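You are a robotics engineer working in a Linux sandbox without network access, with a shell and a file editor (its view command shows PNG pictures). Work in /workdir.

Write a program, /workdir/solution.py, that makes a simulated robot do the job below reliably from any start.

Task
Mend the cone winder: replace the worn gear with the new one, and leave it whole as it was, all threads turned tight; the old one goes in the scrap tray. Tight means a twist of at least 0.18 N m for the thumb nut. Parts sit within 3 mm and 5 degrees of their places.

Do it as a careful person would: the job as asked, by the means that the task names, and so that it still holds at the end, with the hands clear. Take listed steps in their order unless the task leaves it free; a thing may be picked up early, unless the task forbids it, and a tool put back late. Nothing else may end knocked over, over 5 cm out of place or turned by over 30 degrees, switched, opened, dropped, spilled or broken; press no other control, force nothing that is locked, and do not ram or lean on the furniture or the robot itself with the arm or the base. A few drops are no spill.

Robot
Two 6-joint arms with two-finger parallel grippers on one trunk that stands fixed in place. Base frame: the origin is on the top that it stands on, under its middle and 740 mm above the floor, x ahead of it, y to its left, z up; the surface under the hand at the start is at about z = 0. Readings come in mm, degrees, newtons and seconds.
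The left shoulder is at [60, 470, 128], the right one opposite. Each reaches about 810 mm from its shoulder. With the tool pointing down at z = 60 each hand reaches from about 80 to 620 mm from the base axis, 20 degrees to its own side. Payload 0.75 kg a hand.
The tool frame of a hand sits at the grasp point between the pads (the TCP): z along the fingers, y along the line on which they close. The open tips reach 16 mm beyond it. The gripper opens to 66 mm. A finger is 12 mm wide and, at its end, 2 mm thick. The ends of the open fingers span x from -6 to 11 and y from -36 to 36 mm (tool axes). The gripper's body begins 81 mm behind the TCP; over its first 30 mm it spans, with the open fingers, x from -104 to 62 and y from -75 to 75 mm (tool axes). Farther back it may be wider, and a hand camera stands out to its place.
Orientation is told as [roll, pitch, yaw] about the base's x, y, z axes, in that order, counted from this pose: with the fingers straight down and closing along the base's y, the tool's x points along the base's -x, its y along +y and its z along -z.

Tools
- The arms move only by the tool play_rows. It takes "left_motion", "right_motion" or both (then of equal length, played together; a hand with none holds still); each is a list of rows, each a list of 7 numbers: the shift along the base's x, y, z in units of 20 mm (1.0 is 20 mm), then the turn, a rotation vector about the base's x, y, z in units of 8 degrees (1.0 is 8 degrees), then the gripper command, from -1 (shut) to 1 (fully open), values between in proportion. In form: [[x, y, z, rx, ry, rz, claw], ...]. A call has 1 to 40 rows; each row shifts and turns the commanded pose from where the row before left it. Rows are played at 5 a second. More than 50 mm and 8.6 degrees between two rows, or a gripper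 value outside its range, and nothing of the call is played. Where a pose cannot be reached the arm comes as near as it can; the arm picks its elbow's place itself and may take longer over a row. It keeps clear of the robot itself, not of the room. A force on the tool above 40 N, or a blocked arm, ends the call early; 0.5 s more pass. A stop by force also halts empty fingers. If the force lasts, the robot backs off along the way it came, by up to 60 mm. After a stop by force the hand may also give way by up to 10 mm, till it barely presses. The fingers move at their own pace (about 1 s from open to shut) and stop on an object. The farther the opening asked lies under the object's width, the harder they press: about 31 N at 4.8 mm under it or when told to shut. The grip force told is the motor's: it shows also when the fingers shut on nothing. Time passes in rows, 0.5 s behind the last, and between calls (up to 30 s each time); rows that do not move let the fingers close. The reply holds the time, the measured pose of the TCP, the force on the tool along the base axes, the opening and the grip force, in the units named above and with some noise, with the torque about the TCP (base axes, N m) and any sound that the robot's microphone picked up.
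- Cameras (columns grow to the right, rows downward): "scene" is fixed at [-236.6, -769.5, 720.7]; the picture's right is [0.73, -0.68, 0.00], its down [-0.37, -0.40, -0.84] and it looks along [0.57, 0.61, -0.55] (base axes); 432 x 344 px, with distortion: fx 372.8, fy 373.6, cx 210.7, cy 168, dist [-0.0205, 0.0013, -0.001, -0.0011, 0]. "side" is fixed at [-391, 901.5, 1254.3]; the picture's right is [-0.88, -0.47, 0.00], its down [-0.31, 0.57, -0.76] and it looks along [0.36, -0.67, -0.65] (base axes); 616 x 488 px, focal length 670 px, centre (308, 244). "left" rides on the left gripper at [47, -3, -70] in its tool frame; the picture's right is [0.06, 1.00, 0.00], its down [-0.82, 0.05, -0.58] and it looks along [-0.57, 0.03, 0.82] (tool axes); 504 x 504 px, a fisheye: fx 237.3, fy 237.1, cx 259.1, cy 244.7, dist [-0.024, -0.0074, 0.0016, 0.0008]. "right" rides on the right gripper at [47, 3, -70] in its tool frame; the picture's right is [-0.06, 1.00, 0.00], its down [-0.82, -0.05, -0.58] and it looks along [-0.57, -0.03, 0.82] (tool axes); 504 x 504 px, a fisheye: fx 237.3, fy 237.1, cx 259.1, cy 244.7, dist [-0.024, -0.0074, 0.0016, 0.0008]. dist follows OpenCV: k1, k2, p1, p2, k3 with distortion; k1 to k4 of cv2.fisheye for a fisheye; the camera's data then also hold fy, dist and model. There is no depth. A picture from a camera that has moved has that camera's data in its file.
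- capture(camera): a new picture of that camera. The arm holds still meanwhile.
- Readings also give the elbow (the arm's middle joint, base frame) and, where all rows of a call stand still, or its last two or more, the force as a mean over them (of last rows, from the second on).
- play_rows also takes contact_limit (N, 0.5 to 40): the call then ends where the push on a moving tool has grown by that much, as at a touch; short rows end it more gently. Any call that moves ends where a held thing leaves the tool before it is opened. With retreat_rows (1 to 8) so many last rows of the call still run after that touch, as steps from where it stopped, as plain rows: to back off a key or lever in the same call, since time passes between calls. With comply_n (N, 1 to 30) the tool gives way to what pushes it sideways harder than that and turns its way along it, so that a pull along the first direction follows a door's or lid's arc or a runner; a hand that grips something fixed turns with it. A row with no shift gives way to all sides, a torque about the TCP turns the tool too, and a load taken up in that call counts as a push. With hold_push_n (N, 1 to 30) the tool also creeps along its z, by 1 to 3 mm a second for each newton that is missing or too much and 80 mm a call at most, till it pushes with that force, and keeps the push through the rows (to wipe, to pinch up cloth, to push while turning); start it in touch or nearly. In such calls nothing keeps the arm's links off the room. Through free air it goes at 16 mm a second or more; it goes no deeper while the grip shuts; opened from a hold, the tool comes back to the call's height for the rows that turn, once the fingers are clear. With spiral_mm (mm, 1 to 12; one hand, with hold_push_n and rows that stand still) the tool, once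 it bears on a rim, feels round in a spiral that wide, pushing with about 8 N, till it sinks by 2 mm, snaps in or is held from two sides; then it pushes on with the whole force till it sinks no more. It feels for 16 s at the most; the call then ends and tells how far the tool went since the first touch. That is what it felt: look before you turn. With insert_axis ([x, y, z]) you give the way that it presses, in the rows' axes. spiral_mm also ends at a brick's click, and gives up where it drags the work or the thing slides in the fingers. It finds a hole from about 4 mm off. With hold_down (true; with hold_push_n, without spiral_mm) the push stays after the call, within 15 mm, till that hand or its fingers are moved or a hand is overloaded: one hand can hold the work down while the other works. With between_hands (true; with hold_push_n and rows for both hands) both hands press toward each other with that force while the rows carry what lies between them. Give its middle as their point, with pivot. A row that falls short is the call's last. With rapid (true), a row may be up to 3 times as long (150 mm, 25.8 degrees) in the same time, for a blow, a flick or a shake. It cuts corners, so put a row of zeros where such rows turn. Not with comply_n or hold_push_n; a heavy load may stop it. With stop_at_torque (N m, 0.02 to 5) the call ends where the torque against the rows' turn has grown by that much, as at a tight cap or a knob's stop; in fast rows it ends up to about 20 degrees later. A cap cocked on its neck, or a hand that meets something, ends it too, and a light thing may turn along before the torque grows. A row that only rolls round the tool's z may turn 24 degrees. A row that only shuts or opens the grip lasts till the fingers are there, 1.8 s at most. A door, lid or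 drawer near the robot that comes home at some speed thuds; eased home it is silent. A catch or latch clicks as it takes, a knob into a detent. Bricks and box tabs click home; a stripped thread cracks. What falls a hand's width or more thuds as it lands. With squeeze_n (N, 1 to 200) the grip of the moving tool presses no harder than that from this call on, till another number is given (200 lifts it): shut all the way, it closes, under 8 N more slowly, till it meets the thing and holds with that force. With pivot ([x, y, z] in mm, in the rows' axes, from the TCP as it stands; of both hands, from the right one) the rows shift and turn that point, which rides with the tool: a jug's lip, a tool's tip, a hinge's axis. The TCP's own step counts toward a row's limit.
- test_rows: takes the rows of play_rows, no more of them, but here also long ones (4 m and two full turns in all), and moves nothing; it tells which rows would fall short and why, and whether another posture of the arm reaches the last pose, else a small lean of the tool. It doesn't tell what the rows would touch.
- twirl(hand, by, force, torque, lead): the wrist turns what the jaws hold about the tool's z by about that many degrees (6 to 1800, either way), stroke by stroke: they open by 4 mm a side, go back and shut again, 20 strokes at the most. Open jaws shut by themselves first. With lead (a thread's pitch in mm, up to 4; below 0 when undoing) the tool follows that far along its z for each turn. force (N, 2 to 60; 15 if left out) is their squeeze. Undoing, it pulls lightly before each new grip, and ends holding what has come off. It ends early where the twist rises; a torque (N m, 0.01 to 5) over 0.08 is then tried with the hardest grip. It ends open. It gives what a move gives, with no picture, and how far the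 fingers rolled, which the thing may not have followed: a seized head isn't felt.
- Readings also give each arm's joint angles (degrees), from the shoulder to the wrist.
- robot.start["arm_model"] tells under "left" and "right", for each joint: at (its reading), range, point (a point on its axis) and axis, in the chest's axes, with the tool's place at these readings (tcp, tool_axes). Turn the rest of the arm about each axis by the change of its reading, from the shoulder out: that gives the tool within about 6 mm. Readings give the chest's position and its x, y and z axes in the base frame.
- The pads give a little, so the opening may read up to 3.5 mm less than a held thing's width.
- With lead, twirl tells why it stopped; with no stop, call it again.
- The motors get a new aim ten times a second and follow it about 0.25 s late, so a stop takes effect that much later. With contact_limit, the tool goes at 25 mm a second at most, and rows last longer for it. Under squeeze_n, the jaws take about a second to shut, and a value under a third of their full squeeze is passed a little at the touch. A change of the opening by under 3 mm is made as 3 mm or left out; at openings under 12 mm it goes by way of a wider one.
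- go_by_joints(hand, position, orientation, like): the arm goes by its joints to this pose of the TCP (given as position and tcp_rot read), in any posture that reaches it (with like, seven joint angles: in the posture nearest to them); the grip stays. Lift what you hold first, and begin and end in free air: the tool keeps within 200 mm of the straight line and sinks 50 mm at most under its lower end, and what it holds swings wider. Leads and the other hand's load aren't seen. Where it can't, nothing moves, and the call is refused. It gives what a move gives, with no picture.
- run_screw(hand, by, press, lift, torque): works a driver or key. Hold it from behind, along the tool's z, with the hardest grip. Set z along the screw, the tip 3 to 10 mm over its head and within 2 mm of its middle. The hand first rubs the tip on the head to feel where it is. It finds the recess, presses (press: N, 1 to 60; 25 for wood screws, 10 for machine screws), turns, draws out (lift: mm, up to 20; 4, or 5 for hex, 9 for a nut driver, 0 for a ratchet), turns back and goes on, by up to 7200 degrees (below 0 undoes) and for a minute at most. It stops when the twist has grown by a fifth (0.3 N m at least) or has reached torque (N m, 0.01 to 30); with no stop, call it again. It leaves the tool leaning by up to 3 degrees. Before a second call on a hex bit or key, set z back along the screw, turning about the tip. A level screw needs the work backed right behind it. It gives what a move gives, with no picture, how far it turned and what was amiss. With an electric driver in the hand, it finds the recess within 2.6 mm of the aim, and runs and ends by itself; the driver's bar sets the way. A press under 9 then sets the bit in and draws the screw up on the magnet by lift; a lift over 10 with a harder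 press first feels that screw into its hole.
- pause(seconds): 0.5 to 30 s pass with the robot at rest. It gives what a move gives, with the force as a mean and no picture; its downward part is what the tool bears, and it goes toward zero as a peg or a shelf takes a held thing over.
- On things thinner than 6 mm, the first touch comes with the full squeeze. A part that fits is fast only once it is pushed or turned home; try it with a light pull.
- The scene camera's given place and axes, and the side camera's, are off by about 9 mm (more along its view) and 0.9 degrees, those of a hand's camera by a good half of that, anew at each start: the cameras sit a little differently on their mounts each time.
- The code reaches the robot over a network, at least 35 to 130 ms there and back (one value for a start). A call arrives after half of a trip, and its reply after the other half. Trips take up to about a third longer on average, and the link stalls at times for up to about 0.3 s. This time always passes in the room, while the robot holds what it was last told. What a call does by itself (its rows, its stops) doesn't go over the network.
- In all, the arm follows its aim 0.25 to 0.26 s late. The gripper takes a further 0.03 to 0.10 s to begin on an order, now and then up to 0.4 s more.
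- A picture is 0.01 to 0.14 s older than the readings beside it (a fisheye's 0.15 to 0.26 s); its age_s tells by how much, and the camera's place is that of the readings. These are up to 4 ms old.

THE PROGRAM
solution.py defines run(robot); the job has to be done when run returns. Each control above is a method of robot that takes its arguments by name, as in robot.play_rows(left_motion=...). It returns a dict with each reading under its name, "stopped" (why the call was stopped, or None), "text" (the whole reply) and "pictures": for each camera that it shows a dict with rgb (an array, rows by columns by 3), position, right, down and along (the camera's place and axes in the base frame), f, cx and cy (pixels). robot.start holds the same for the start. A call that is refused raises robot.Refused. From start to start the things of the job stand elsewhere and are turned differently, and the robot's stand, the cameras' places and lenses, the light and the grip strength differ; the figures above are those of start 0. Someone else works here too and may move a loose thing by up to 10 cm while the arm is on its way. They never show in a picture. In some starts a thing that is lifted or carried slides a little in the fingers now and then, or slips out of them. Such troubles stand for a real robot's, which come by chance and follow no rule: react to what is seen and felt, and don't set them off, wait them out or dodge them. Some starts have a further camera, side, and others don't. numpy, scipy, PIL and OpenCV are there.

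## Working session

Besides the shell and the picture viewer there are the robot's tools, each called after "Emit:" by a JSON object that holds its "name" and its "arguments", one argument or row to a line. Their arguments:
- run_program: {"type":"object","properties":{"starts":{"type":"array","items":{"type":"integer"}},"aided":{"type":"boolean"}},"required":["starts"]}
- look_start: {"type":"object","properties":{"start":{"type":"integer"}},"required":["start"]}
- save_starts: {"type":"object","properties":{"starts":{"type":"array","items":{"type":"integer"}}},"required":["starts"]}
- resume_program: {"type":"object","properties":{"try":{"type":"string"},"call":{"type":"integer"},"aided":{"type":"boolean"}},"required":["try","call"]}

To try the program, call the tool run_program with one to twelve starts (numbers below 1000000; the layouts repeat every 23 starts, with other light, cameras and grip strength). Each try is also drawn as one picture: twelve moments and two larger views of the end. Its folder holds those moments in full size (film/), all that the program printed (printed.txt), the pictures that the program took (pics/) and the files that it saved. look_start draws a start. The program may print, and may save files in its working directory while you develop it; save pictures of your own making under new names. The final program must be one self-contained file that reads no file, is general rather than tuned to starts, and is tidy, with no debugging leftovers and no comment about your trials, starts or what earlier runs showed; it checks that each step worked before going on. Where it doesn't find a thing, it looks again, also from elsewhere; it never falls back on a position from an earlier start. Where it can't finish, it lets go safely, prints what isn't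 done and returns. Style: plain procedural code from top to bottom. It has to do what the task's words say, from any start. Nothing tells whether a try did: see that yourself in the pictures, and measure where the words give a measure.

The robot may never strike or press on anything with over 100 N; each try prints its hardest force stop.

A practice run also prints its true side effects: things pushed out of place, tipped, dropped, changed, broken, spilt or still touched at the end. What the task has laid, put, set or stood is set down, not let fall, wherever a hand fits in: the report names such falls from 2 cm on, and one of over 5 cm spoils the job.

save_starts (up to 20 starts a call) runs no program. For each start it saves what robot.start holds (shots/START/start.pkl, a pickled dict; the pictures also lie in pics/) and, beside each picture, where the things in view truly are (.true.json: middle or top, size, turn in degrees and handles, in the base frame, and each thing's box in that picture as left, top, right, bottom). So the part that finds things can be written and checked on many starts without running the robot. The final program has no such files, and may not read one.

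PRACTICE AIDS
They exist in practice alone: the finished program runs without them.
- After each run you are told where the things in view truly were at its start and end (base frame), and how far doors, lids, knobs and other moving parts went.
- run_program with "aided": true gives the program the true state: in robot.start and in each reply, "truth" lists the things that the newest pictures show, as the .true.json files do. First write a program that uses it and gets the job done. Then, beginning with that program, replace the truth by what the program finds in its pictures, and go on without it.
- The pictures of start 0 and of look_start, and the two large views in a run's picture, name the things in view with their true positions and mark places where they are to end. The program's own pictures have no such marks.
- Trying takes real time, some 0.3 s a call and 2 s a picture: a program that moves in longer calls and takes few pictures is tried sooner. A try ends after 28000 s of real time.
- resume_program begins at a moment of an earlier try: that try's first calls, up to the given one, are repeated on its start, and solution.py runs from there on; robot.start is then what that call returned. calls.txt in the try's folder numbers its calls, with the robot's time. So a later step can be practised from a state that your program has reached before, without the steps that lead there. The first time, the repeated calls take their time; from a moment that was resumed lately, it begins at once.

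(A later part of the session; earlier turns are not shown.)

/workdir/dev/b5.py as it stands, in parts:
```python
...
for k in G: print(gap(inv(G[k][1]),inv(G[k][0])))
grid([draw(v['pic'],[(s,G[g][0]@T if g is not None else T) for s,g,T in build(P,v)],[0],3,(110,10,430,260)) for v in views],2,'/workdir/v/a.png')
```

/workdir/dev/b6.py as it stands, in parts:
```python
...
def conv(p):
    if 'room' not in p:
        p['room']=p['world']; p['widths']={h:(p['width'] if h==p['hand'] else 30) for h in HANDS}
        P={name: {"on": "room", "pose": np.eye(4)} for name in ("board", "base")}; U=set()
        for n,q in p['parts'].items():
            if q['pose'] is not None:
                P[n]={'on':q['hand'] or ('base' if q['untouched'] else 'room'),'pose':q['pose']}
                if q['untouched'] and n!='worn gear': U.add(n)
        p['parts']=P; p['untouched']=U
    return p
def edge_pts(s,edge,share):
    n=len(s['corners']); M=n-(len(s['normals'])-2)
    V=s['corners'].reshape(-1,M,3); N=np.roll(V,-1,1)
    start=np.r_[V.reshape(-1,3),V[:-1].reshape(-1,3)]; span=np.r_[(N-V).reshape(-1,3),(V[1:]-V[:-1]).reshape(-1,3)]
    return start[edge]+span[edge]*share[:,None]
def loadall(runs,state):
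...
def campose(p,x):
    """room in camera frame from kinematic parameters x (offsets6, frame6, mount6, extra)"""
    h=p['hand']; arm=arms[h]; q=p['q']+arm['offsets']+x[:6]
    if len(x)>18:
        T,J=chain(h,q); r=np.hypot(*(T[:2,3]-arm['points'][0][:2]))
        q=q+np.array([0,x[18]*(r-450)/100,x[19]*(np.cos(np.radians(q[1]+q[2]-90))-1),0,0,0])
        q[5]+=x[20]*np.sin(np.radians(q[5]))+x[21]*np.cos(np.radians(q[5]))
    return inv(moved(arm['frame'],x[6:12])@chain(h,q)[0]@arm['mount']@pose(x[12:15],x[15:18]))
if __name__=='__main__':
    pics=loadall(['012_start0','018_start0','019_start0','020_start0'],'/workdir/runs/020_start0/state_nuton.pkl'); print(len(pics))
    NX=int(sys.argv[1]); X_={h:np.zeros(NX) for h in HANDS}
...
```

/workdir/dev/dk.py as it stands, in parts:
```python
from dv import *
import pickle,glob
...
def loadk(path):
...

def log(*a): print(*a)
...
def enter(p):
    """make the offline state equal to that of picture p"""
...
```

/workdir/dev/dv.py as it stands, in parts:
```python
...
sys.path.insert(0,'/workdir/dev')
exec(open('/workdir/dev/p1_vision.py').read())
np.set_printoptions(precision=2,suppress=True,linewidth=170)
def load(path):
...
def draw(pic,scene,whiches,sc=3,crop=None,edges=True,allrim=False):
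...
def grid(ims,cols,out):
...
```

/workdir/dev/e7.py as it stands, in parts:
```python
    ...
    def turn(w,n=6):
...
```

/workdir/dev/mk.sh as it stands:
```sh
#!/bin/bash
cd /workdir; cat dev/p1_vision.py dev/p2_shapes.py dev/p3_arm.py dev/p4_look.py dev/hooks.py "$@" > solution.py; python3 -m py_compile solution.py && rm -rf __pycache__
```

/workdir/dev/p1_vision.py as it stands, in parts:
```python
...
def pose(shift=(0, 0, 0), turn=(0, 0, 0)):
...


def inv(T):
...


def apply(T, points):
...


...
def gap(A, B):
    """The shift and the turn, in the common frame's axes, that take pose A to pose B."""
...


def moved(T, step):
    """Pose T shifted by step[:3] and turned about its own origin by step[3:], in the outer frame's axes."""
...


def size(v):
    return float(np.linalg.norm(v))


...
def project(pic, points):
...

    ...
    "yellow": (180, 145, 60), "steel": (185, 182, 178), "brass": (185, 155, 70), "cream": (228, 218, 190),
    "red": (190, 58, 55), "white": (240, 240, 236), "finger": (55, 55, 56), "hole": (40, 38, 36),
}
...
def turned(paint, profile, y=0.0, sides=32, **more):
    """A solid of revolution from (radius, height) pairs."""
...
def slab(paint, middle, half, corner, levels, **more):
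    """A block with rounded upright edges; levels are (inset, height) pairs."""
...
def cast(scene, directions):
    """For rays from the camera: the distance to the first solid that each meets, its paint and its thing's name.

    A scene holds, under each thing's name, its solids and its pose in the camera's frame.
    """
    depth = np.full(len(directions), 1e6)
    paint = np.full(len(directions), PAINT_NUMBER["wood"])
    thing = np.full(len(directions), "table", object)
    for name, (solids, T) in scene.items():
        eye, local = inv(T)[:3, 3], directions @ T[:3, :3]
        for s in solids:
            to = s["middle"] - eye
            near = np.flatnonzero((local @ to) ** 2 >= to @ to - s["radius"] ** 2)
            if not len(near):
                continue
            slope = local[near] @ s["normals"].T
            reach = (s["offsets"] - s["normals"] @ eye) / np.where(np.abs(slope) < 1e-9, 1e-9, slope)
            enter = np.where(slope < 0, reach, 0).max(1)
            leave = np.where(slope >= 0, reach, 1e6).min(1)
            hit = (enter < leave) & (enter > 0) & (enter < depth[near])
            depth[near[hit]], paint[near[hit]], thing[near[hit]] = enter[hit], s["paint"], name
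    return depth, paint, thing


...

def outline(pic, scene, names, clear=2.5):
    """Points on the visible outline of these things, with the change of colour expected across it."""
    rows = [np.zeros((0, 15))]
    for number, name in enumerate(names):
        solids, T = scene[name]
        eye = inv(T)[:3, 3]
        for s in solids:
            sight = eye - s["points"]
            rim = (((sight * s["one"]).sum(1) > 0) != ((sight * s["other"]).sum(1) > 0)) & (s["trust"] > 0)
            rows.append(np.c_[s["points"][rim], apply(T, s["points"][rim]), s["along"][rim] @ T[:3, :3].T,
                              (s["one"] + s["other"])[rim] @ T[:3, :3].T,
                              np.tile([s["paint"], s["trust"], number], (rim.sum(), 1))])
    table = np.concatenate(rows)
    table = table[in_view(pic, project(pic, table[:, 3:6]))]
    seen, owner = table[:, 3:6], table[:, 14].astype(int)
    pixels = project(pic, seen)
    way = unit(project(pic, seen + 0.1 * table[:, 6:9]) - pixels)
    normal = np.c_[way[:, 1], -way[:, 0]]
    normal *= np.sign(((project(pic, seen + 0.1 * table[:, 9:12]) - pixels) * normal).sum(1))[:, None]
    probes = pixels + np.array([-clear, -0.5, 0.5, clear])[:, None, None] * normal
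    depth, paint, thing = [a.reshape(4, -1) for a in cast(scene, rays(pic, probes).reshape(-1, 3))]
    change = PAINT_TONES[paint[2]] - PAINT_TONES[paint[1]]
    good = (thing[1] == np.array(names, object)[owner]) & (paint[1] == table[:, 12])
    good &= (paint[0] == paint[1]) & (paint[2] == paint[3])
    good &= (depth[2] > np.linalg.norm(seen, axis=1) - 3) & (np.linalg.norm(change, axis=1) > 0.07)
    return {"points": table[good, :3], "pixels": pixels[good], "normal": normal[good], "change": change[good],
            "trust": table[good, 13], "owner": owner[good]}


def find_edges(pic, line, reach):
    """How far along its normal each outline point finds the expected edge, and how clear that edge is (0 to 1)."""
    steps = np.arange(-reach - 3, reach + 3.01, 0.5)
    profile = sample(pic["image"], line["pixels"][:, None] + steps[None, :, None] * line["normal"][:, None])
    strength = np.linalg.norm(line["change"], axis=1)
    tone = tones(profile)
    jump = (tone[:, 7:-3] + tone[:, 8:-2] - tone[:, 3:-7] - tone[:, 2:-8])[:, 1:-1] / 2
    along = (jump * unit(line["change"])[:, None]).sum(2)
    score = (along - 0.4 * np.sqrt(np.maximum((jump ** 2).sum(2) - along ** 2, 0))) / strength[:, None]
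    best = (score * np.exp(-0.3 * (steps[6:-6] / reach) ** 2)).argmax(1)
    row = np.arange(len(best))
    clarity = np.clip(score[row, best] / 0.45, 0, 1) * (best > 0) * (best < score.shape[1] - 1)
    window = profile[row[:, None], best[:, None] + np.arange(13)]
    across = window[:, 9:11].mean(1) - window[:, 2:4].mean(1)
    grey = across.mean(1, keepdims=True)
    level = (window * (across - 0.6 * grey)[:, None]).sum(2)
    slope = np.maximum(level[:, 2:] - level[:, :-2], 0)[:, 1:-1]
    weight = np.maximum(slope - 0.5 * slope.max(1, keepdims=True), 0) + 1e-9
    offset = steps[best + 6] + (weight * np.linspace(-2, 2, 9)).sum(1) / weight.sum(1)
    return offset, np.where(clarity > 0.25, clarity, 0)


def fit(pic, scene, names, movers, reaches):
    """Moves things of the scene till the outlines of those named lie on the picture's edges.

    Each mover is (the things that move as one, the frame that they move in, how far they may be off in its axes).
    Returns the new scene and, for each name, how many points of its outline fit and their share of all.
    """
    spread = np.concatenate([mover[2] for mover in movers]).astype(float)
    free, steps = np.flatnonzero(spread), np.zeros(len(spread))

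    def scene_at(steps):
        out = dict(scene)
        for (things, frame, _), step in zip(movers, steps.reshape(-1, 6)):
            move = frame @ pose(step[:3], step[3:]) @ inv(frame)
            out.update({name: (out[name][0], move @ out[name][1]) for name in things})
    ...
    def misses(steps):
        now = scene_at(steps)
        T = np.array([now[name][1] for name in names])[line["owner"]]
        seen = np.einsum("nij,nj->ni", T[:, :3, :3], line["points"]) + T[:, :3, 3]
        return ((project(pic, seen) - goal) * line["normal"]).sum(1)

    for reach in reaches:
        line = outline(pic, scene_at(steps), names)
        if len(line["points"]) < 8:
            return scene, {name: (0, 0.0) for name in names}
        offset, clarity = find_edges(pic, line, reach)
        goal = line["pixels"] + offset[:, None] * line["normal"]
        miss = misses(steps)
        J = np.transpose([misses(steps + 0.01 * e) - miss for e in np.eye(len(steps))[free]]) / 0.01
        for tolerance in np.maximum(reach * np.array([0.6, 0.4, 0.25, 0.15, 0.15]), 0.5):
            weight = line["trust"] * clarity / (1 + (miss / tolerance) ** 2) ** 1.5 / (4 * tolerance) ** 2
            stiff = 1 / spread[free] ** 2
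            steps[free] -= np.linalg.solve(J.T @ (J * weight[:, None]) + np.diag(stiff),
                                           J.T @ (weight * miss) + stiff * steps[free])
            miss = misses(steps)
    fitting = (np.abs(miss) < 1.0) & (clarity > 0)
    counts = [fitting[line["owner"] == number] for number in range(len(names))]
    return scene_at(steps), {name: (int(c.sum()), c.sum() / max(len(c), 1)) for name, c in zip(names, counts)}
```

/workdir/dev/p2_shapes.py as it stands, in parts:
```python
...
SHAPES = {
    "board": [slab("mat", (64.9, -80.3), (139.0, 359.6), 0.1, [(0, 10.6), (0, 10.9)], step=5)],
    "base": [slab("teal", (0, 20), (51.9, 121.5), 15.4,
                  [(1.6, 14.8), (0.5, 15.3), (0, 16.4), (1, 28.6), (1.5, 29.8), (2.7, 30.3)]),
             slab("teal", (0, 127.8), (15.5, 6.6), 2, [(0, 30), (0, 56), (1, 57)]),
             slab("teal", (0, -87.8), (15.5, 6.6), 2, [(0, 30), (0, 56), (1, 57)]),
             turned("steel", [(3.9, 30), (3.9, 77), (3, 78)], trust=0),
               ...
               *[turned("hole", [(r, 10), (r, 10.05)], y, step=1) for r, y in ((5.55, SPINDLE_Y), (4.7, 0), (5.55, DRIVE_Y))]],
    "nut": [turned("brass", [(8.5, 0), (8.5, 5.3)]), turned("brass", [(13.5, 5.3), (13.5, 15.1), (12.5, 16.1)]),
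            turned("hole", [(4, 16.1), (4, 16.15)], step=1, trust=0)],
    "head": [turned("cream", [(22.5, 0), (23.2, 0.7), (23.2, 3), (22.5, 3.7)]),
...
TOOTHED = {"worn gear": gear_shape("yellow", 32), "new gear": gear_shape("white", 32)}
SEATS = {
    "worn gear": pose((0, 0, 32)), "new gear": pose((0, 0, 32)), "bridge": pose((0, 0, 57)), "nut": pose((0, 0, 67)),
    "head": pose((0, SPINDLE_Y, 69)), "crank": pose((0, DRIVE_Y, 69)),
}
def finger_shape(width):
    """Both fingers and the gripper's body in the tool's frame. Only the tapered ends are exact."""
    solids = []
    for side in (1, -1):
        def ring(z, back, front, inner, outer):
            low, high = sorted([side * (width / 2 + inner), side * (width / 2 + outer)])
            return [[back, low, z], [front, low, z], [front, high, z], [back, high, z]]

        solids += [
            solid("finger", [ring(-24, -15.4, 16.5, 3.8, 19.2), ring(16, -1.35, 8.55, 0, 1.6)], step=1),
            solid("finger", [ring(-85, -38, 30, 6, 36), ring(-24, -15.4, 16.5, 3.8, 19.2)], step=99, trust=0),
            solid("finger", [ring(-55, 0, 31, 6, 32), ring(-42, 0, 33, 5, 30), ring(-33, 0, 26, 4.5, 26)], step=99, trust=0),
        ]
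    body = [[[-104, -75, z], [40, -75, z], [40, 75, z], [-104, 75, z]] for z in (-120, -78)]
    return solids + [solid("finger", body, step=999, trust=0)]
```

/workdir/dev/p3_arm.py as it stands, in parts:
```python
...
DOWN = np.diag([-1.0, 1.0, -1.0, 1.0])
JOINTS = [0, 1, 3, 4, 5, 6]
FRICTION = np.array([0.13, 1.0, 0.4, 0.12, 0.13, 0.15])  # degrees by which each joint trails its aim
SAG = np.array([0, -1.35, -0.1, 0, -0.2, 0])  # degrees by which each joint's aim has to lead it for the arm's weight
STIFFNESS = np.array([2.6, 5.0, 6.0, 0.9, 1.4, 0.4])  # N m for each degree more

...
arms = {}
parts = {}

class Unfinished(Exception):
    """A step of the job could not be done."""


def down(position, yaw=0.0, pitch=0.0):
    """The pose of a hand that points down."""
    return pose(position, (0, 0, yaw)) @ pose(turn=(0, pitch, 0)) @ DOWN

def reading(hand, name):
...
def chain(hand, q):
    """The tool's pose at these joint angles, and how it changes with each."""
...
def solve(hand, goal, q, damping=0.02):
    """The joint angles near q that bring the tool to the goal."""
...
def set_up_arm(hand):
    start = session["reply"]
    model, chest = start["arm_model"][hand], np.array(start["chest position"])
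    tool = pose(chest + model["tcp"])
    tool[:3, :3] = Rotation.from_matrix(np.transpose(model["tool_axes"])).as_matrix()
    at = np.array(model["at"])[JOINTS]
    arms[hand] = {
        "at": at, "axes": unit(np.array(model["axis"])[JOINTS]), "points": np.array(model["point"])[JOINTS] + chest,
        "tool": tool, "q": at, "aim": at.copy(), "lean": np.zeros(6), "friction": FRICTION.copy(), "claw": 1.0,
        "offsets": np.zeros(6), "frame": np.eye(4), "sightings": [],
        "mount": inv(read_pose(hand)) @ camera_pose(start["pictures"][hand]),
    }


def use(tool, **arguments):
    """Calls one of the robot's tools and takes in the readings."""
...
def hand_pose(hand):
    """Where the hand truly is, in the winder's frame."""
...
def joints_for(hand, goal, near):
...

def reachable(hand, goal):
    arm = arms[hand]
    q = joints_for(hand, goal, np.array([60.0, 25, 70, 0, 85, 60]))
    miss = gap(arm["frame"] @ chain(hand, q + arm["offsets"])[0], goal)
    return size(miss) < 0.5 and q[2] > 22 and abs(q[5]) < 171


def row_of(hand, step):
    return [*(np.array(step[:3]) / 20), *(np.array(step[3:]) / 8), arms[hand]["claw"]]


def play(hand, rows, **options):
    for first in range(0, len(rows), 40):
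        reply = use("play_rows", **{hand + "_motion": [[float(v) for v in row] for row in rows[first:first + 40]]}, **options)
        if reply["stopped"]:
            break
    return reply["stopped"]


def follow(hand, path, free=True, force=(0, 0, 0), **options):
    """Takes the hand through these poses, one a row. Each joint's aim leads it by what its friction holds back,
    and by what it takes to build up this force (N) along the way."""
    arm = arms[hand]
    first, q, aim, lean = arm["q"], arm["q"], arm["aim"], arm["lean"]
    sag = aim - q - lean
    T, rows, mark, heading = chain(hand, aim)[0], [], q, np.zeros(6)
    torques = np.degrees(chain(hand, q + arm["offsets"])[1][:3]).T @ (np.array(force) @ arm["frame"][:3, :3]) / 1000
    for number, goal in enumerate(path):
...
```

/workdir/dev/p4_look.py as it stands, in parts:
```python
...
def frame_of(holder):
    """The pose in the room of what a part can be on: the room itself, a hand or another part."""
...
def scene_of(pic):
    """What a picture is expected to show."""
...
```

```bash
cd /workdir/dev; cat > b7.py <<'E'
from b6 import *
import inspect
src=open('/workdir/dev/p1_vision.py').read(); src=src[src.index('def outline('):src.index('def find_edges')]
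src=src.replace('def outline','def outline2').replace('(0, 15)','(0, 18)').replace('for s in solids:','for k,s in enumerate(solids):').replace('(rim.sum(), 1))])','(rim.sum(), 1)),np.full(rim.sum(),k),s["edge"][rim],s["share"][rim]])').replace('"owner": owner[good]','"owner": owner[good],"src":table[good,15:]')
exec(src)
def adjust(pics,build,P,sig,local,rounds=(6,3,2,2,2),prep=None):
    """build(P)-> dict of shapes; local(p)-> list of (name, key or None, spread); kinematics per (run group, hand) p['g']"""
    names=[k for k in P if k in sig]; P0=dict(P); idx={}; spr=list(sig[k] for k in names); n=len(names)
    def block(key,s):
        nonlocal n
        if key not in idx: idx[key]=np.arange(n,n+len(s)); n+=len(s); spr.extend(s)
        return idx[key]
    for p in pics:
        block(('kin',p['g'],p['hand']),np.r_[np.ones(6)*2,[10,10,10,1,1,1],[1,1,1,.3,.3,.3]]); block(('pic',p['name']),[.25,.25,.25,.06,.06,.03])
        for name,key,s in local(p):
            if key: block(key,s)
    spr=np.array(spr,float); x=np.zeros(n)
    def poses(p,x):
        arms.update(p['arms']); e=x[idx[('pic',p['name'])]]; T=pose(e[:3],e[3:])@campose(p,x[idx[('kin',p['g'],p['hand'])]]); out={}
        for name,key,s in local(p):
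            M=p['tool']@parts[name]['pose'] if parts[name]['on']==p['hand'] else T@frame_of(name)
            if key: e=x[idx[key]]; M=M@pose(e[:3],e[3:])
            out[name]=M
        return T,out
    for reach in rounds:
        Pn={k:P0[k]+(x[names.index(k)] if k in names else 0) for k in P0}; S=build(Pn); SHAPES.update(S)
        dS=[build(dict(Pn,**{k:Pn[k]+.01})) for k in names]
        H=np.diag(1/spr**2); b=-x/spr**2; res={}
        for p in pics:
            enter(p); T,M=poses(p,x); p['room']=T; sc=scene_of(p); sc.update({k:(SHAPES[k],m) for k,m in M.items()}); p['scene']=sc; nm=list(M)
            L=outline2(p,sc,nm); 
            if len(L['points'])<5: continue
            o,c=find_edges(p,L,reach); goal=L['pixels']+o[:,None]*L['normal']
            def f(M,pts):
                A=np.array([M[k] for k in nm])[L['owner']]
                return ((project(p,np.einsum('nij,nj->ni',A[:,:3,:3],pts)+A[:,:3,3])-goal)*L['normal']).sum(1)
            m=f(M,L['points']); cols=[]; J=[]
            for j,d in enumerate(dS):
                pts=L['points'].copy()
                for i,k in enumerate(nm):
                    if k not in d: continue
                    for a in np.unique(L['src'][L['owner']==i,0]).astype(int):
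                        mk=(L['owner']==i)&(L['src'][:,0]==a); pts[mk]=edge_pts(d[k][a],L['src'][mk,1].astype(int),L['src'][mk,2])
                cols.append(j); J.append((f(M,pts)-m)/.01)
            for key in [('kin',p['g'],p['hand']),('pic',p['name'])]+[k for _,k,_ in local(p) if k]:
                for j in idx[key]:
                    y=x.copy(); y[j]+=.01; cols.append(j); J.append((f(poses(p,y)[1],L['points'])-m)/.01)
            J=np.array(J).T; tol=max(.5,reach*.3); w=L['trust']*c/(1+(m/tol)**2)**1.5/(4*tol)**2
            np.add.at(H,np.ix_(cols,cols),J.T@(J*w[:,None])); np.add.at(b,cols,-J.T@(w*m))
            for i,k in enumerate(nm): res.setdefault(k,[]).append(np.where(c>0,m,9)[L['owner']==i])
        x=x+np.linalg.solve(H,b)
        print(reach,{k:(len(np.concatenate(v)),round(float(np.median(np.abs(np.concatenate(v)))),2),round(float((np.abs(np.concatenate(v))<1).mean()),2)) for k,v in res.items()},flush=True)
    sd=np.sqrt(np.diag(np.linalg.inv(H)))
    print(', '.join(f'{k}={P0[k]+x[j]:.2f}({sd[j]:.2f})' for j,k in enumerate(names)))
    for k in idx:
        if k[0] not in('pic','kin'): print(k,x[idx[k]])
    return x,idx
if __name__=='__main__':
    pics=loadall(['012_start0','018_start0','019_start0','020_start0'],'/workdir/runs/020_start0/state_nuton.pkl')
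    for p in pics: p['g']=0; p['arms']=dict(arms)
    def build(P):
        return {"board":[slab("mat",(P['mx'],P['my']),(P['mhx'],P['mhy']),0.1,[(0,P['mz']-.3),(0,P['mz'])],step=5)],
        "base":[slab("teal",(P['bx'],P['by']),(P['hx'],P['hy']),P['bc'],[(1.6,P['z0']),(0.5,P['z0']+.5),(0,P['z0']+1.6),(P['i1'],P['z1']-P['f']),(P['i1']+.3*P['f'],P['z1']-.3*P['f']),(P['i1']+P['f'],P['z1'])]),
         slab("teal",(0,20+P['pp']),(P['px'],P['py']),2,[(0,30),(0,56),(1,57)]),slab("teal",(0,20-P['pp']),(P['px'],P['py']),2,[(0,30),(0,56),(1,57)])]+BASE0[3:],
        "nut":[turned("brass",[(P['nc'],0),(P['nc'],P['n0'])]),turned("brass",[(P['nr']-.5,P['n0']),(P['nr'],P['n0']+.5),(P['nr'],P['n1']-1),(P['nr']-1,P['n1'])]),turned("hole",[(4,P['n1']),(4,P['n1']+.05)],step=1,trust=0)],
        "bridge":[slab("steel",(0,20),(P['gw'],P['gl']),0.1,[(0,-0.2),(0,P['gz'])]),*[turned("hole",[(r,P['gz']),(r,P['gz']+.05)],y,step=1) for r,y in((P['h1'],-50),(4.7,0),(P['h1'],72))]]}
    BASE0=SHAPES['base']
    P=dict(mx=64.9,my=-80.3,mhx=139,mhy=359.6,mz=10.9,bx=0,by=20,hx=51.9,hy=121.5,bc=15.4,z0=14.8,z1=30.3,i1=1,f=1.7,pp=107.8,px=15.5,py=6.6,nc=8.5,n0=5.3,nr=13.5,n1=16.1,gw=15,gl=116,gz=10,h1=5.55)
    sig={k:1 for k in P}; del sig['mz']; sig['gz']=.2
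    def local(p):
        t=p['clock']; out=[('board',None,0),('base',None,0)]
        for n in ('head','crank'):
            if n in p['untouched'] and parts_on(p,n)=='base' : out.append((n,None,0))
        if t<128 and p['run']=='012_start0': out+=[('nut',None,0)]
        if t<268: out+=[('bridge',('bridge0',),[.3,.3,.01,.01,.01,.2])]
        if 280<t<410 and p['hand']=='left': p['parts']['bridge']['pose']=BR; out+=[('bridge',('bridge1',),[1,2,1,1,1,1])]
        if 250<t<433 and 'nut' in p['parts']: p['parts']['nut']={'on':'room','pose':pose((100,-61.8,11))}; out+=[('nut',('nut1',),[2,2,.01,.01,.01,.01])]
        if 441<t<460: p['parts']['nut']['pose']=NU; out+=[('nut',('nut2',),[2,2,1,1,1,.01])]
        if 309<t<320: p['parts']['worn gear']={'on':'base','pose':pose((0,0,32),(0,0,5.6))}; out+=[('worn gear',('wg',),[.2,.2,.01,.01,.01,1])]
        if 291<t<301: p['parts']['worn gear']={'on':'base','pose':pose((0,0,32),(0,0,5.6))}; out+=[('worn gear',('wg',),[.2,.2,.01,.01,.01,1])]
        if t>421: p['parts']['bridge']={'on':'base','pose':SEATS['bridge']}; out+=[('bridge',('bridge2',),[.3,.3,.01,.01,.01,.2])]
        return out
    parts_on=lambda p,n:p['parts'][n]['on']
    SHAPES['worn gear']=TOOTHED['worn gear']
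    BR=[p for p in pics if 'k0407' in p['name']][0]['parts']['bridge']['pose'].copy(); NU=[p for p in pics if 'k0455' in p['name']][0]['parts']['nut']['pose'].copy()
    for p in pics: local(p)
    x,idx=adjust(pics,build,P,sig,local,(6,3,2,2))
    pickle.dump([(p['name'],p['scene']) for p in pics],open('/tmp/scenes.pkl','wb'))
    for p in pics:
        for n in ('bridge','nut'):
            if p['parts'].get(n,{}).get('on')==p['hand'] and p['clock']>400: print(p['name'][-14:],n,(inv(p['room'])@p['scene'][n][1])[:3,3])
    ims=[draw(p,p['scene'],['board','base','bridge','nut'],3,(140,0,380,320)) for p in pics if any(k in p['name'] for k in('k0407','k0455','k0432'))]
    grid(ims,3,'/workdir/v/a.png')
E
time python3 b7.py
```

```text
6 {'board': (8875, 0.39, 0.8), 'base': (12518, 0.87, 0.57), 'head': (685, 1.33, 0.36), 'crank': (1201, 1.2, 0.42), 'nut': (1588, 1.18, 0.43), 'bridge': (8078, 0.87, 0.55), 'worn gear': (1180, 2.42, 0.18)}
3 {'board': (8904, 0.17, 0.93), 'base': (12563, 0.42, 0.83), 'head': (675, 0.23, 0.94), 'crank': (1197, 0.33, 0.83), 'nut': (1608, 0.57, 0.71), 'bridge': (8147, 0.24, 0.84), 'worn gear': (1135, 0.74, 0.59)}
2 {'board': (8903, 0.14, 0.93), 'base': (12615, 0.36, 0.86), 'head': (677, 0.18, 0.93), 'crank': (1202, 0.25, 0.87), 'nut': (1610, 0.5, 0.74), 'bridge': (8142, 0.2, 0.86), 'worn gear': (1237, 0.53, 0.6)}
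2 {'board': (8904, 0.13, 0.93), 'base': (12631, 0.32, 0.86), 'head': (676, 0.18, 0.93), 'crank': (1203, 0.23, 0.88), 'nut': (1608, 0.47, 0.75), 'bridge': (8139, 0.19, 0.86), 'worn gear': (1236, 0.42, 0.61)}
mx=64.85(0.19), my=-79.94(0.31), mhx=138.94(0.11), mhy=359.16(0.28), bx=-0.17(0.09), by=20.00(0.13), hx=51.96(0.15), hy=121.28(0.19), bc=14.92(0.41), z0=14.51(0.51), z1=29.37(0.42), i1=0.68(0.19), f=1.53(0.62), pp=107.51(0.61), px=15.67(0.21), py=6.62(0.62), nc=8.27(0.58), n0=5.17(0.49), nr=13.42(0.11), n1=16.35(0.37), gw=15.08(0.03), gl=115.83(0.17), gz=9.92(0.14), h1=5.53(0.06)
('bridge0',) [ 0.   -0.04 -0.    0.    0.    0.  ]
('nut1',) [-0.58 -0.04  0.   -0.   -0.    0.  ]
('bridge1',) [ 0.02  0.01 -0.15  0.11 -0.08 -0.  ]
('wg',) [-0.   -0.04  0.   -0.   -0.   -0.09]
('bridge2',) [-0.39  0.1  -0.    0.   -0.   -0.15]
('nut2',) [ 0.08  0.15 -0.06  0.01  0.01 -0.  ]
/k0400.4_1.pkl bridge [ -1.72  -1.   101.22]
/k0403.2_2.pkl bridge [ 0.16  0.38 88.43]
/k0407.4_3.pkl bridge [ 0.36 -1.17 89.66]
/k0417.6_4.pkl bridge [-0.67 -1.19 48.67]
/k0438.4_8.pkl nut [ 99.22 -61.83  11.44]
/k0441.9_9.pkl nut [ 98.91 -62.12  42.39]
k0444.1_10.pkl nut [ 98.24 -63.2   93.2 ]
k0452.4_11.pkl nut [ -1.7   -0.76 100.16]
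k0454.3_12.pkl nut [ 0.25  0.43 82.23]
k0455.9_13.pkl nut [-0.1   1.3  82.13]
k0462.9_14.pkl nut [ 1.4   2.95 78.01]
real	0m11.652s
user	0m20.808s
sys	0m0.839s
```

View /workdir/v/a.png

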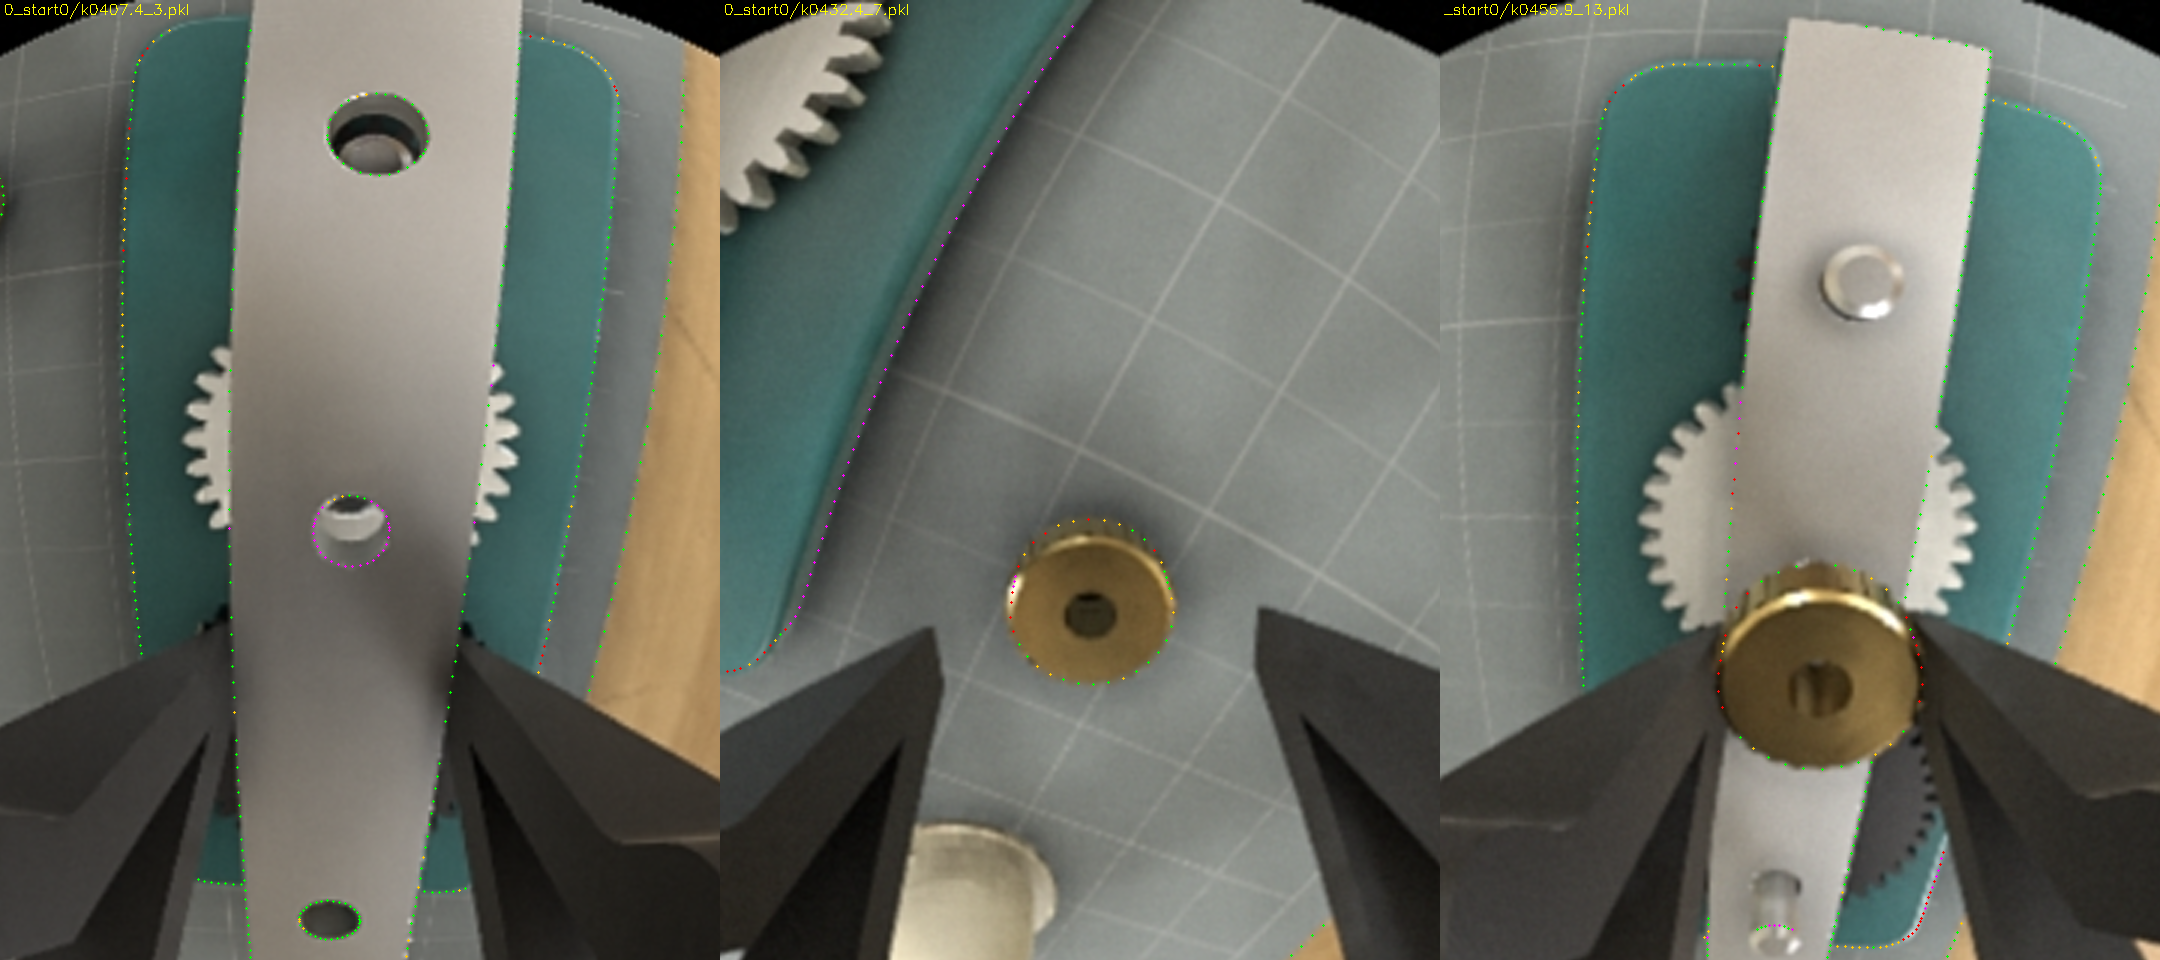

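```bash
cd /workdir
python3 - <<'E'
s=open('dev/p1_vision.py').read()
s=s.replace('''"red": (190, 58, 55),''','''"shade": (85, 90, 90), "red": (190, 58, 55),''')
s=s.replace('''    Returns the new scene and, for each name, how many points of its outline fit and their share of all.
''','''    Returns the new scene, for each name how many points of its outline fit and their share of all, and the
    covariance of the movers' free steps.
''')
s=s.replace('''return scene, {name: (0, 0.0) for name in names}
''','''return scene, {name: (0, 0.0) for name in names}, np.diag(spread[free] ** 2)
''')
s=s.replace('''            steps[free] -= np.linalg.solve(J.T @ (J * weight[:, None]) + np.diag(stiff),
                                           J.T @ (weight * miss) + stiff * steps[free])
''','''            doubt = inv(J.T @ (J * weight[:, None]) + np.diag(stiff))
            steps[free] -= doubt @ (J.T @ (weight * miss) + stiff * steps[free])
''')
s=s.replace('''    return scene_at(steps), {name: (int(c.sum()), c.sum() / max(len(c), 1)) for name, c in zip(names, counts)}
''','''    quality = {name: (int(c.sum()), float(c.sum() / max(len(c), 1))) for name, c in zip(names, counts)}
    return scene_at(steps), quality, doubt
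''')
s=s.replace('''def size(v):''','''def raised(T, height):
    return moved(T, height * Z)


def angle_between(a, b):
    return float(np.degrees(np.arctan2(size(np.cross(a, b)), a @ b)))


def wrapped(angle):
    return (angle + 180) % 360 - 180


def size(v):''')
open('dev/p1_vision.py','w').write(s)
s=open('dev/p2_shapes.py').read()
s=s.replace('''(64.9, -80.3), (139.0, 359.6)''','''(64.9, -80.0), (139.0, 359.2)''')
s=s.replace('''slab("teal", (0, 20), (51.9, 121.5), 15.4,
                  [(1.6, 14.8), (0.5, 15.3), (0, 16.4), (1, 28.6), (1.5, 29.8), (2.7, 30.3)]),''','''slab("teal", (0, 20), (52, 121.4), 15, [(0, 16.4), (0.7, 27.9), (1.2, 29), (2.3, 29.5)]),
             slab("shade", (0, 20), (51.7, 121.1), 15, [(0, 12), (0, 16.4)], trust=0),''')
s=s.replace('(0, 127.8), (15.5, 6.6)','(0, 127.5), (15.6, 6.6)').replace('(0, -87.8), (15.5, 6.6)','(0, -87.5), (15.6, 6.6)')
s=s.replace('''[turned("brass", [(8.5, 0), (8.5, 5.3)]), turned("brass", [(13.5, 5.3), (13.5, 15.1), (12.5, 16.1)]),
            turned("hole", [(4, 16.1), (4, 16.15)], step=1, trust=0)]''','''[turned("brass", [(8.4, 0), (8.4, 5.2)]),
            turned("brass", [(12.9, 5.2), (13.4, 5.7), (13.4, 15.3), (12.4, 16.3)], sides=64),
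            turned("hole", [(4, 16.3), (4, 16.35)], trust=0.3)]''')
s=s.replace('step=99, trust=0','step=10, trust=0').replace('step=999, trust=0','step=10, trust=0')
open('dev/p2_shapes.py','w').write(s)

s=open('dev/p3_arm.py').read()
s=s.replace('''class Unfinished(Exception):
    """A step of the job could not be done."""
''','''class Unfinished(Exception):
    """A step of the job could not be done."""


class Mishap(Unfinished):
    """A step went wrong in a way that another attempt may mend."""
''')
s=s.replace('''        "offsets": np.zeros(6), "frame": np.eye(4), "sightings": [],
''','''        "offsets": np.zeros(6),
''')
a=s.index('def reachable('); b=s.index('def row_of')
s=s[:a]+'''def posture(hand, goal):
    """The joint angles for a pose in the room with the elbow up, or None where the arm has none."""
    arm, q = arms[hand], np.array([60.0, 25, 70, 0, 85, 60])
    for _ in range(2):
        T = arm["frame"] @ chain(hand, q + arm["offsets"])[0]
        seen = (inv(T) @ goal)[:3, 0]
        q[5] = wrapped(q[5] + np.degrees(np.arctan2(seen[1], seen[0])))
        q = joints_for(hand, goal, q)
    q[5] = wrapped(q[5])
    miss = gap(arm["frame"] @ chain(hand, q + arm["offsets"])[0], goal)
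    return q if size(miss) < 0.5 and (q > arm["range"][0]).all() and (q < arm["range"][1]).all() else None


'''+s[b:]
s=s.replace('''        "at": at, "axes"''','''        "range": np.clip(np.array(model["range"])[JOINTS].T + [[3], [-3]], *POSTURES),
        "at": at, "axes"''')
s=s.replace('''STIFFNESS = ''','''POSTURES = np.array([[-90, -90, 22, -80, 10, -180], [180, 120, 170, 80, 170, 180]])  # the joint angles that are used
STIFFNESS = ''')
s=s.replace('''        if reply["stopped"]:
            break
    return reply["stopped"]
''','''        if reply["stopped"]:
            break
    return reply["stopped"]
''')
a=s.index('def follow(')
s=s[:a]+'''def steer(hand, path, free=True, force=(0, 0, 0), **options):
    """Takes the arm through these joint angles, one set a row. Each joint's aim leads it by what its friction holds
    back, and by what it takes to build up this force (N) along the way. A move in free air teaches the leads."""
    arm = arms[hand]
    first, aim, lean = arm["q"], arm["aim"], arm["lean"]
    sag = aim - first - lean
    T, rows, mark, heading = chain(hand, aim)[0], [], first, np.zeros(6)
    torques = np.degrees(chain(hand, first + arm["offsets"])[1][:3]).T @ (np.array(force) @ arm["frame"][:3, :3]) / 1000
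    for number, q in enumerate(path):
        going = np.abs(q - mark) > 0.04
        heading = np.where(going, np.sign(q - mark), heading)
        mark = np.where(going, q, mark)
        lean = np.where(going & (heading * lean < arm["friction"]), heading * arm["friction"], lean)
        aim = q + sag + lean + torques / STIFFNESS * (number + 1) / len(path)
        following = chain(hand, aim)[0]
        step = gap(T, following)
        pieces = int(max(size(step[:3]) / 48, size(step[3:]) / 8.4)) + 1
        rows += [row_of(hand, step / pieces)] * pieces
        T = following
    stopped = play(hand, rows, **options)
    if stopped:
        arm["aim"], arm["lean"] = arm["q"], -sag
        return stopped
    went = (heading * (arm["q"] - first) > 0.08) | (np.abs(q - first) > 2)
    lead = aim - arm["q"] - sag
    if free:
        turned_back = went & (heading * arm["lean"] < -0.7 * arm["friction"]) & (np.abs(q - first) < 8)
        learnt = arm["friction"] + 0.25 * (heading * lead - arm["friction"])
        arm["friction"] = np.where(turned_back, np.clip(learnt, 0.6 * FRICTION, 1.6 * FRICTION), arm["friction"])
        lead = np.where(went, heading * arm["friction"], lead)
    arm["aim"], arm["lean"] = aim, lead
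    return None


def follow(hand, poses, **options):
    path = [arms[hand]["q"]]
    for goal in poses:
        path.append(joints_for(hand, goal, path[-1]))
    return steer(hand, path[1:], **options)


def line(hand, start, goal, speed):
    """Poses along the straight way, at most speed mm apart and closer at both ends. The wrist keeps to its range."""
    step, rolls = gap(start, goal), np.zeros(2)
    if size(step[3:]) > 60:
        ends = [posture(hand, T) for T in (start, goal)]
        rolls = np.array([arms[hand]["q"][5] if q is None else q[5] for q in ends])
        start = start @ pose(turn=-rolls[0] * Z)
        step = gap(start, goal @ pose(turn=-rolls[1] * Z))
    count = max(size(step[:3]) / speed, (size(step[3:]) + abs(rolls[1] - rolls[0])) / 6)
    if count <= 1:
        return [goal]
    share = np.linspace(0, 1, int(np.ceil(1.25 * count)) + 2)[1:]
    share -= 0.25 * np.sin(2 * np.pi * share) / (2 * np.pi)
    return [moved(start, step * s) @ pose(turn=(rolls[0] + s * (rolls[1] - rolls[0])) * Z) for s in share]


def go(hand, *goals, speed=28.0):
    """Moves through free air, by way of each goal in turn."""
    path, start = [], hand_pose(hand)
    for goal in goals:
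        path += line(hand, start, goal, speed)
        start = goal
    stopped = follow(hand, path)
    if stopped:
        raise Mishap(f"the {hand} arm was stopped on its way ({stopped})")


def levers(hand, at):
    """Where a point of the tool's frame is, and how each joint shifts it and turns the tool, for each degree."""
    arm = arms[hand]
    T, J = chain(hand, arm["q"] + arm["offsets"])
    R = arm["frame"][:3, :3]
    swings = np.cross(np.radians(J[3:].T), T[:3, :3] @ at).T
    return apply(arm["frame"] @ T, at), np.r_[R @ (J[:3] + swings), R @ J[3:]]


def sink(hand, depth, free=True):
    """Lowers the hand by the shoulder alone. Friction locks the other joints, so it does not stray sideways."""
    step = -depth / levers(hand, np.zeros(3))[1][2, 1] * np.eye(6)[1]
    count = int(abs(depth) / 2.5) + 2
    return steer(hand, [arms[hand]["q"] + step * (number + 1) / count for number in range(count)], free)


def trim(hand, goal, at, short=0.0, across=0.3, along=0.6):
    """Brings a point of the tool's frame to its place at the goal, or so many mm short of it on the shoulder's arc.
    It uses the shoulder for the height and the wrist for the rest, since their friction lets them be set finely."""
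    used = [1, 3, 4, 5]
    for attempt in range(10):
        point, J = levers(hand, at)
        miss = np.r_[apply(goal, at) - point, gap(hand_pose(hand), goal)[5]]
        step = np.zeros(6)
        step[used] = np.linalg.solve(J[np.ix_([0, 1, 2, 5], used)], miss)
        step[1] += short / J[2, 1]
        slack = 1 + 0.1 * attempt
        errors = np.linalg.norm(J[:3], axis=0) * np.abs(step)
        wanted = np.r_[0, errors[1] > along * slack, 0, errors[3:5] > 0.75 * across * slack, abs(step[5]) > 0.3 * slack]
        if not wanted.any():
            return True
        step[1] *= 0.7 if errors[1] > 2 else 1
        stopped = steer(hand, [arms[hand]["q"] + wanted * step * share for share in (0.6, 1)])
        if stopped:
            raise Mishap(f"the {hand} arm was stopped ({stopped})")
    return False


def arrive(hand, goal, at=np.zeros(3), short=0.0, **limits):
    """Comes down on a pose from just above it, finely."""
    arm = arms[hand]
    q = joints_for(hand, goal, arm["q"])
    q[1] += (short + 5) / levers(hand, at)[1][2, 1]
    above = arm["frame"] @ chain(hand, q + arm["offsets"])[0]
    if hand_pose(hand)[2, 3] > above[2, 3] + 14:
        go(hand, raised(above, 9), speed=16)
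    for _ in range(3):
        go(hand, above, speed=5)
        miss = gap(hand_pose(hand), above)
        if size(miss[:2]) < 2 and size(miss[3:]) < 0.8:
            break
    return trim(hand, goal, at, short, **limits)


def set_opening(hand, width, squeeze=200):
    arms[hand]["claw"] = float(np.clip(width / 33 - 1, -1, 1))
    play(hand, [row_of(hand, np.zeros(6))], squeeze_n=squeeze)
    return float(reading(hand, "width"))


def swing(hand, goal):
    """Goes through free air by the joints. After that the commanded pose is known exactly."""
    arm = arms[hand]
    aim = joints_for(hand, goal, arm["q"]) + SAG
    T = chain(hand, aim)[0]
    orientation = Rotation.from_matrix((T @ DOWN)[:3, :3]).as_euler("xyz", degrees=True)
    use("go_by_joints", hand=hand, position=T[:3, 3].tolist(), orientation=orientation.tolist(),
        like=np.insert(aim, 2, 0).tolist())
    arm["aim"], arm["lean"] = aim, aim - arm["q"] - SAG


def lean_on(hand, lean, rows=2, **options):
    """Lets each joint's aim lead it by this much, beyond what the arm's weight takes."""
    arm = arms[hand]
    sag = arm["aim"] - arm["q"] - arm["lean"]
    aims = np.linspace(arm["aim"], arm["q"] + sag + lean, rows + 1)
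    poses = [chain(hand, aim)[0] for aim in aims]
    stopped = play(hand, [row_of(hand, gap(A, B)) for A, B in zip(poses, poses[1:])], **options)
    arm["aim"] = arm["q"] if stopped else aims[-1]
    arm["lean"] = arm["aim"] - arm["q"] - sag
    return stopped


def relax(hand):
    """Lets the arm rest where it is, pushing on nothing."""
    lean_on(hand, np.zeros(6))


def roll(hand, angle, speed=20.0, **options):
    """Turns the wrist's last joint alone; above 0 is clockwise, seen from behind the hand."""
    arm = arms[hand]
    return lean_on(hand, arm["lean"] + [0, 0, 0, 0, 0, angle], int(np.ceil(abs(angle) / speed)), **options)
'''
open('dev/p3_arm.py','w').write(s)
E
python3 - <<'E'
import pickle
d=pickle.load(open('/workdir/shots/0/start.pkl','rb')); print(d['arm_model']['left']['range'],d['arm_model']['right']['range']); print(d['arm_model']['right']['axis'], d['arm_model']['right']['point']); print([k for k in d])
E
grep -h "heard\|left the tool" runs/0*/printed.txt | cut -c1-400 | head
```

```text
[[-175.0, 175.0], [-104.0, 70.0], [0.0, 0.0], [2.0, 178.0], [-175.0, 175.0], [-105.0, 126.0], [-175.0, 175.0]] [[-175.0, 175.0], [-104.0, 70.0], [0.0, 0.0], [2.0, 178.0], [-175.0, 175.0], [-105.0, 126.0], [-175.0, 175.0]]
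[[0.0, 0.0, 1.0], [-0.7684, 0.6399, 0.0], [0.0, 0.0, 0.0], [-0.7684, 0.6399, 0.0], [0.6396, 0.768, 0.0324], [-0.7684, 0.6399, 0.0007], [-0.0108, -0.0118, -0.9999]] [[60.0, -470.0, -48.0], [60.0, -470.0, 0.0], [60.0, -470.0, 0.0], [123.5, -393.7, 289.3], [251.4, -240.1, 295.8], [315.4, -163.3, 299.1], [314.3, -164.6, 194.3]]
['stopped', 'text', 'clock', 'left_position', 'left_tcp_rot', 'left_force', 'left_moment', 'left_width', 'left_grasp_force', 'left_joint angles', 'left_elbow', 'right_position', 'right_tcp_rot', 'right_force', 'right_moment', 'right_width', 'right_grasp_force', 'right_joint angles', 'right_elbow', 'chest position', 'chest axes', 'pictures', 'arm_model']
[30] pull left [  4.13  74.69 130.45] [-2.96  0.74 90.19] F [2.0, -3.2, 0.5] M [0.06, 0.08, -0.02] w 25.0 30.7 None ['heard: pop']
[100] pull left [ 0.99 77.45 96.24] [-8.2   8.16 89.54] F [-0.1, 1.0, -3.8] M [0.08, 0.05, -0.04] w 25.0 31.2 None ['heard: pop']
<run_path>.Unfinished: the right arm was stopped on its way (stopped in row 3 (right hand): the held thing left the tool; the commanded pose is now the measured one)
<run_path>.Unfinished: the right arm was stopped on its way (stopped in row 6 (right hand): the held thing left the tool; the commanded pose is now the measured one)
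```

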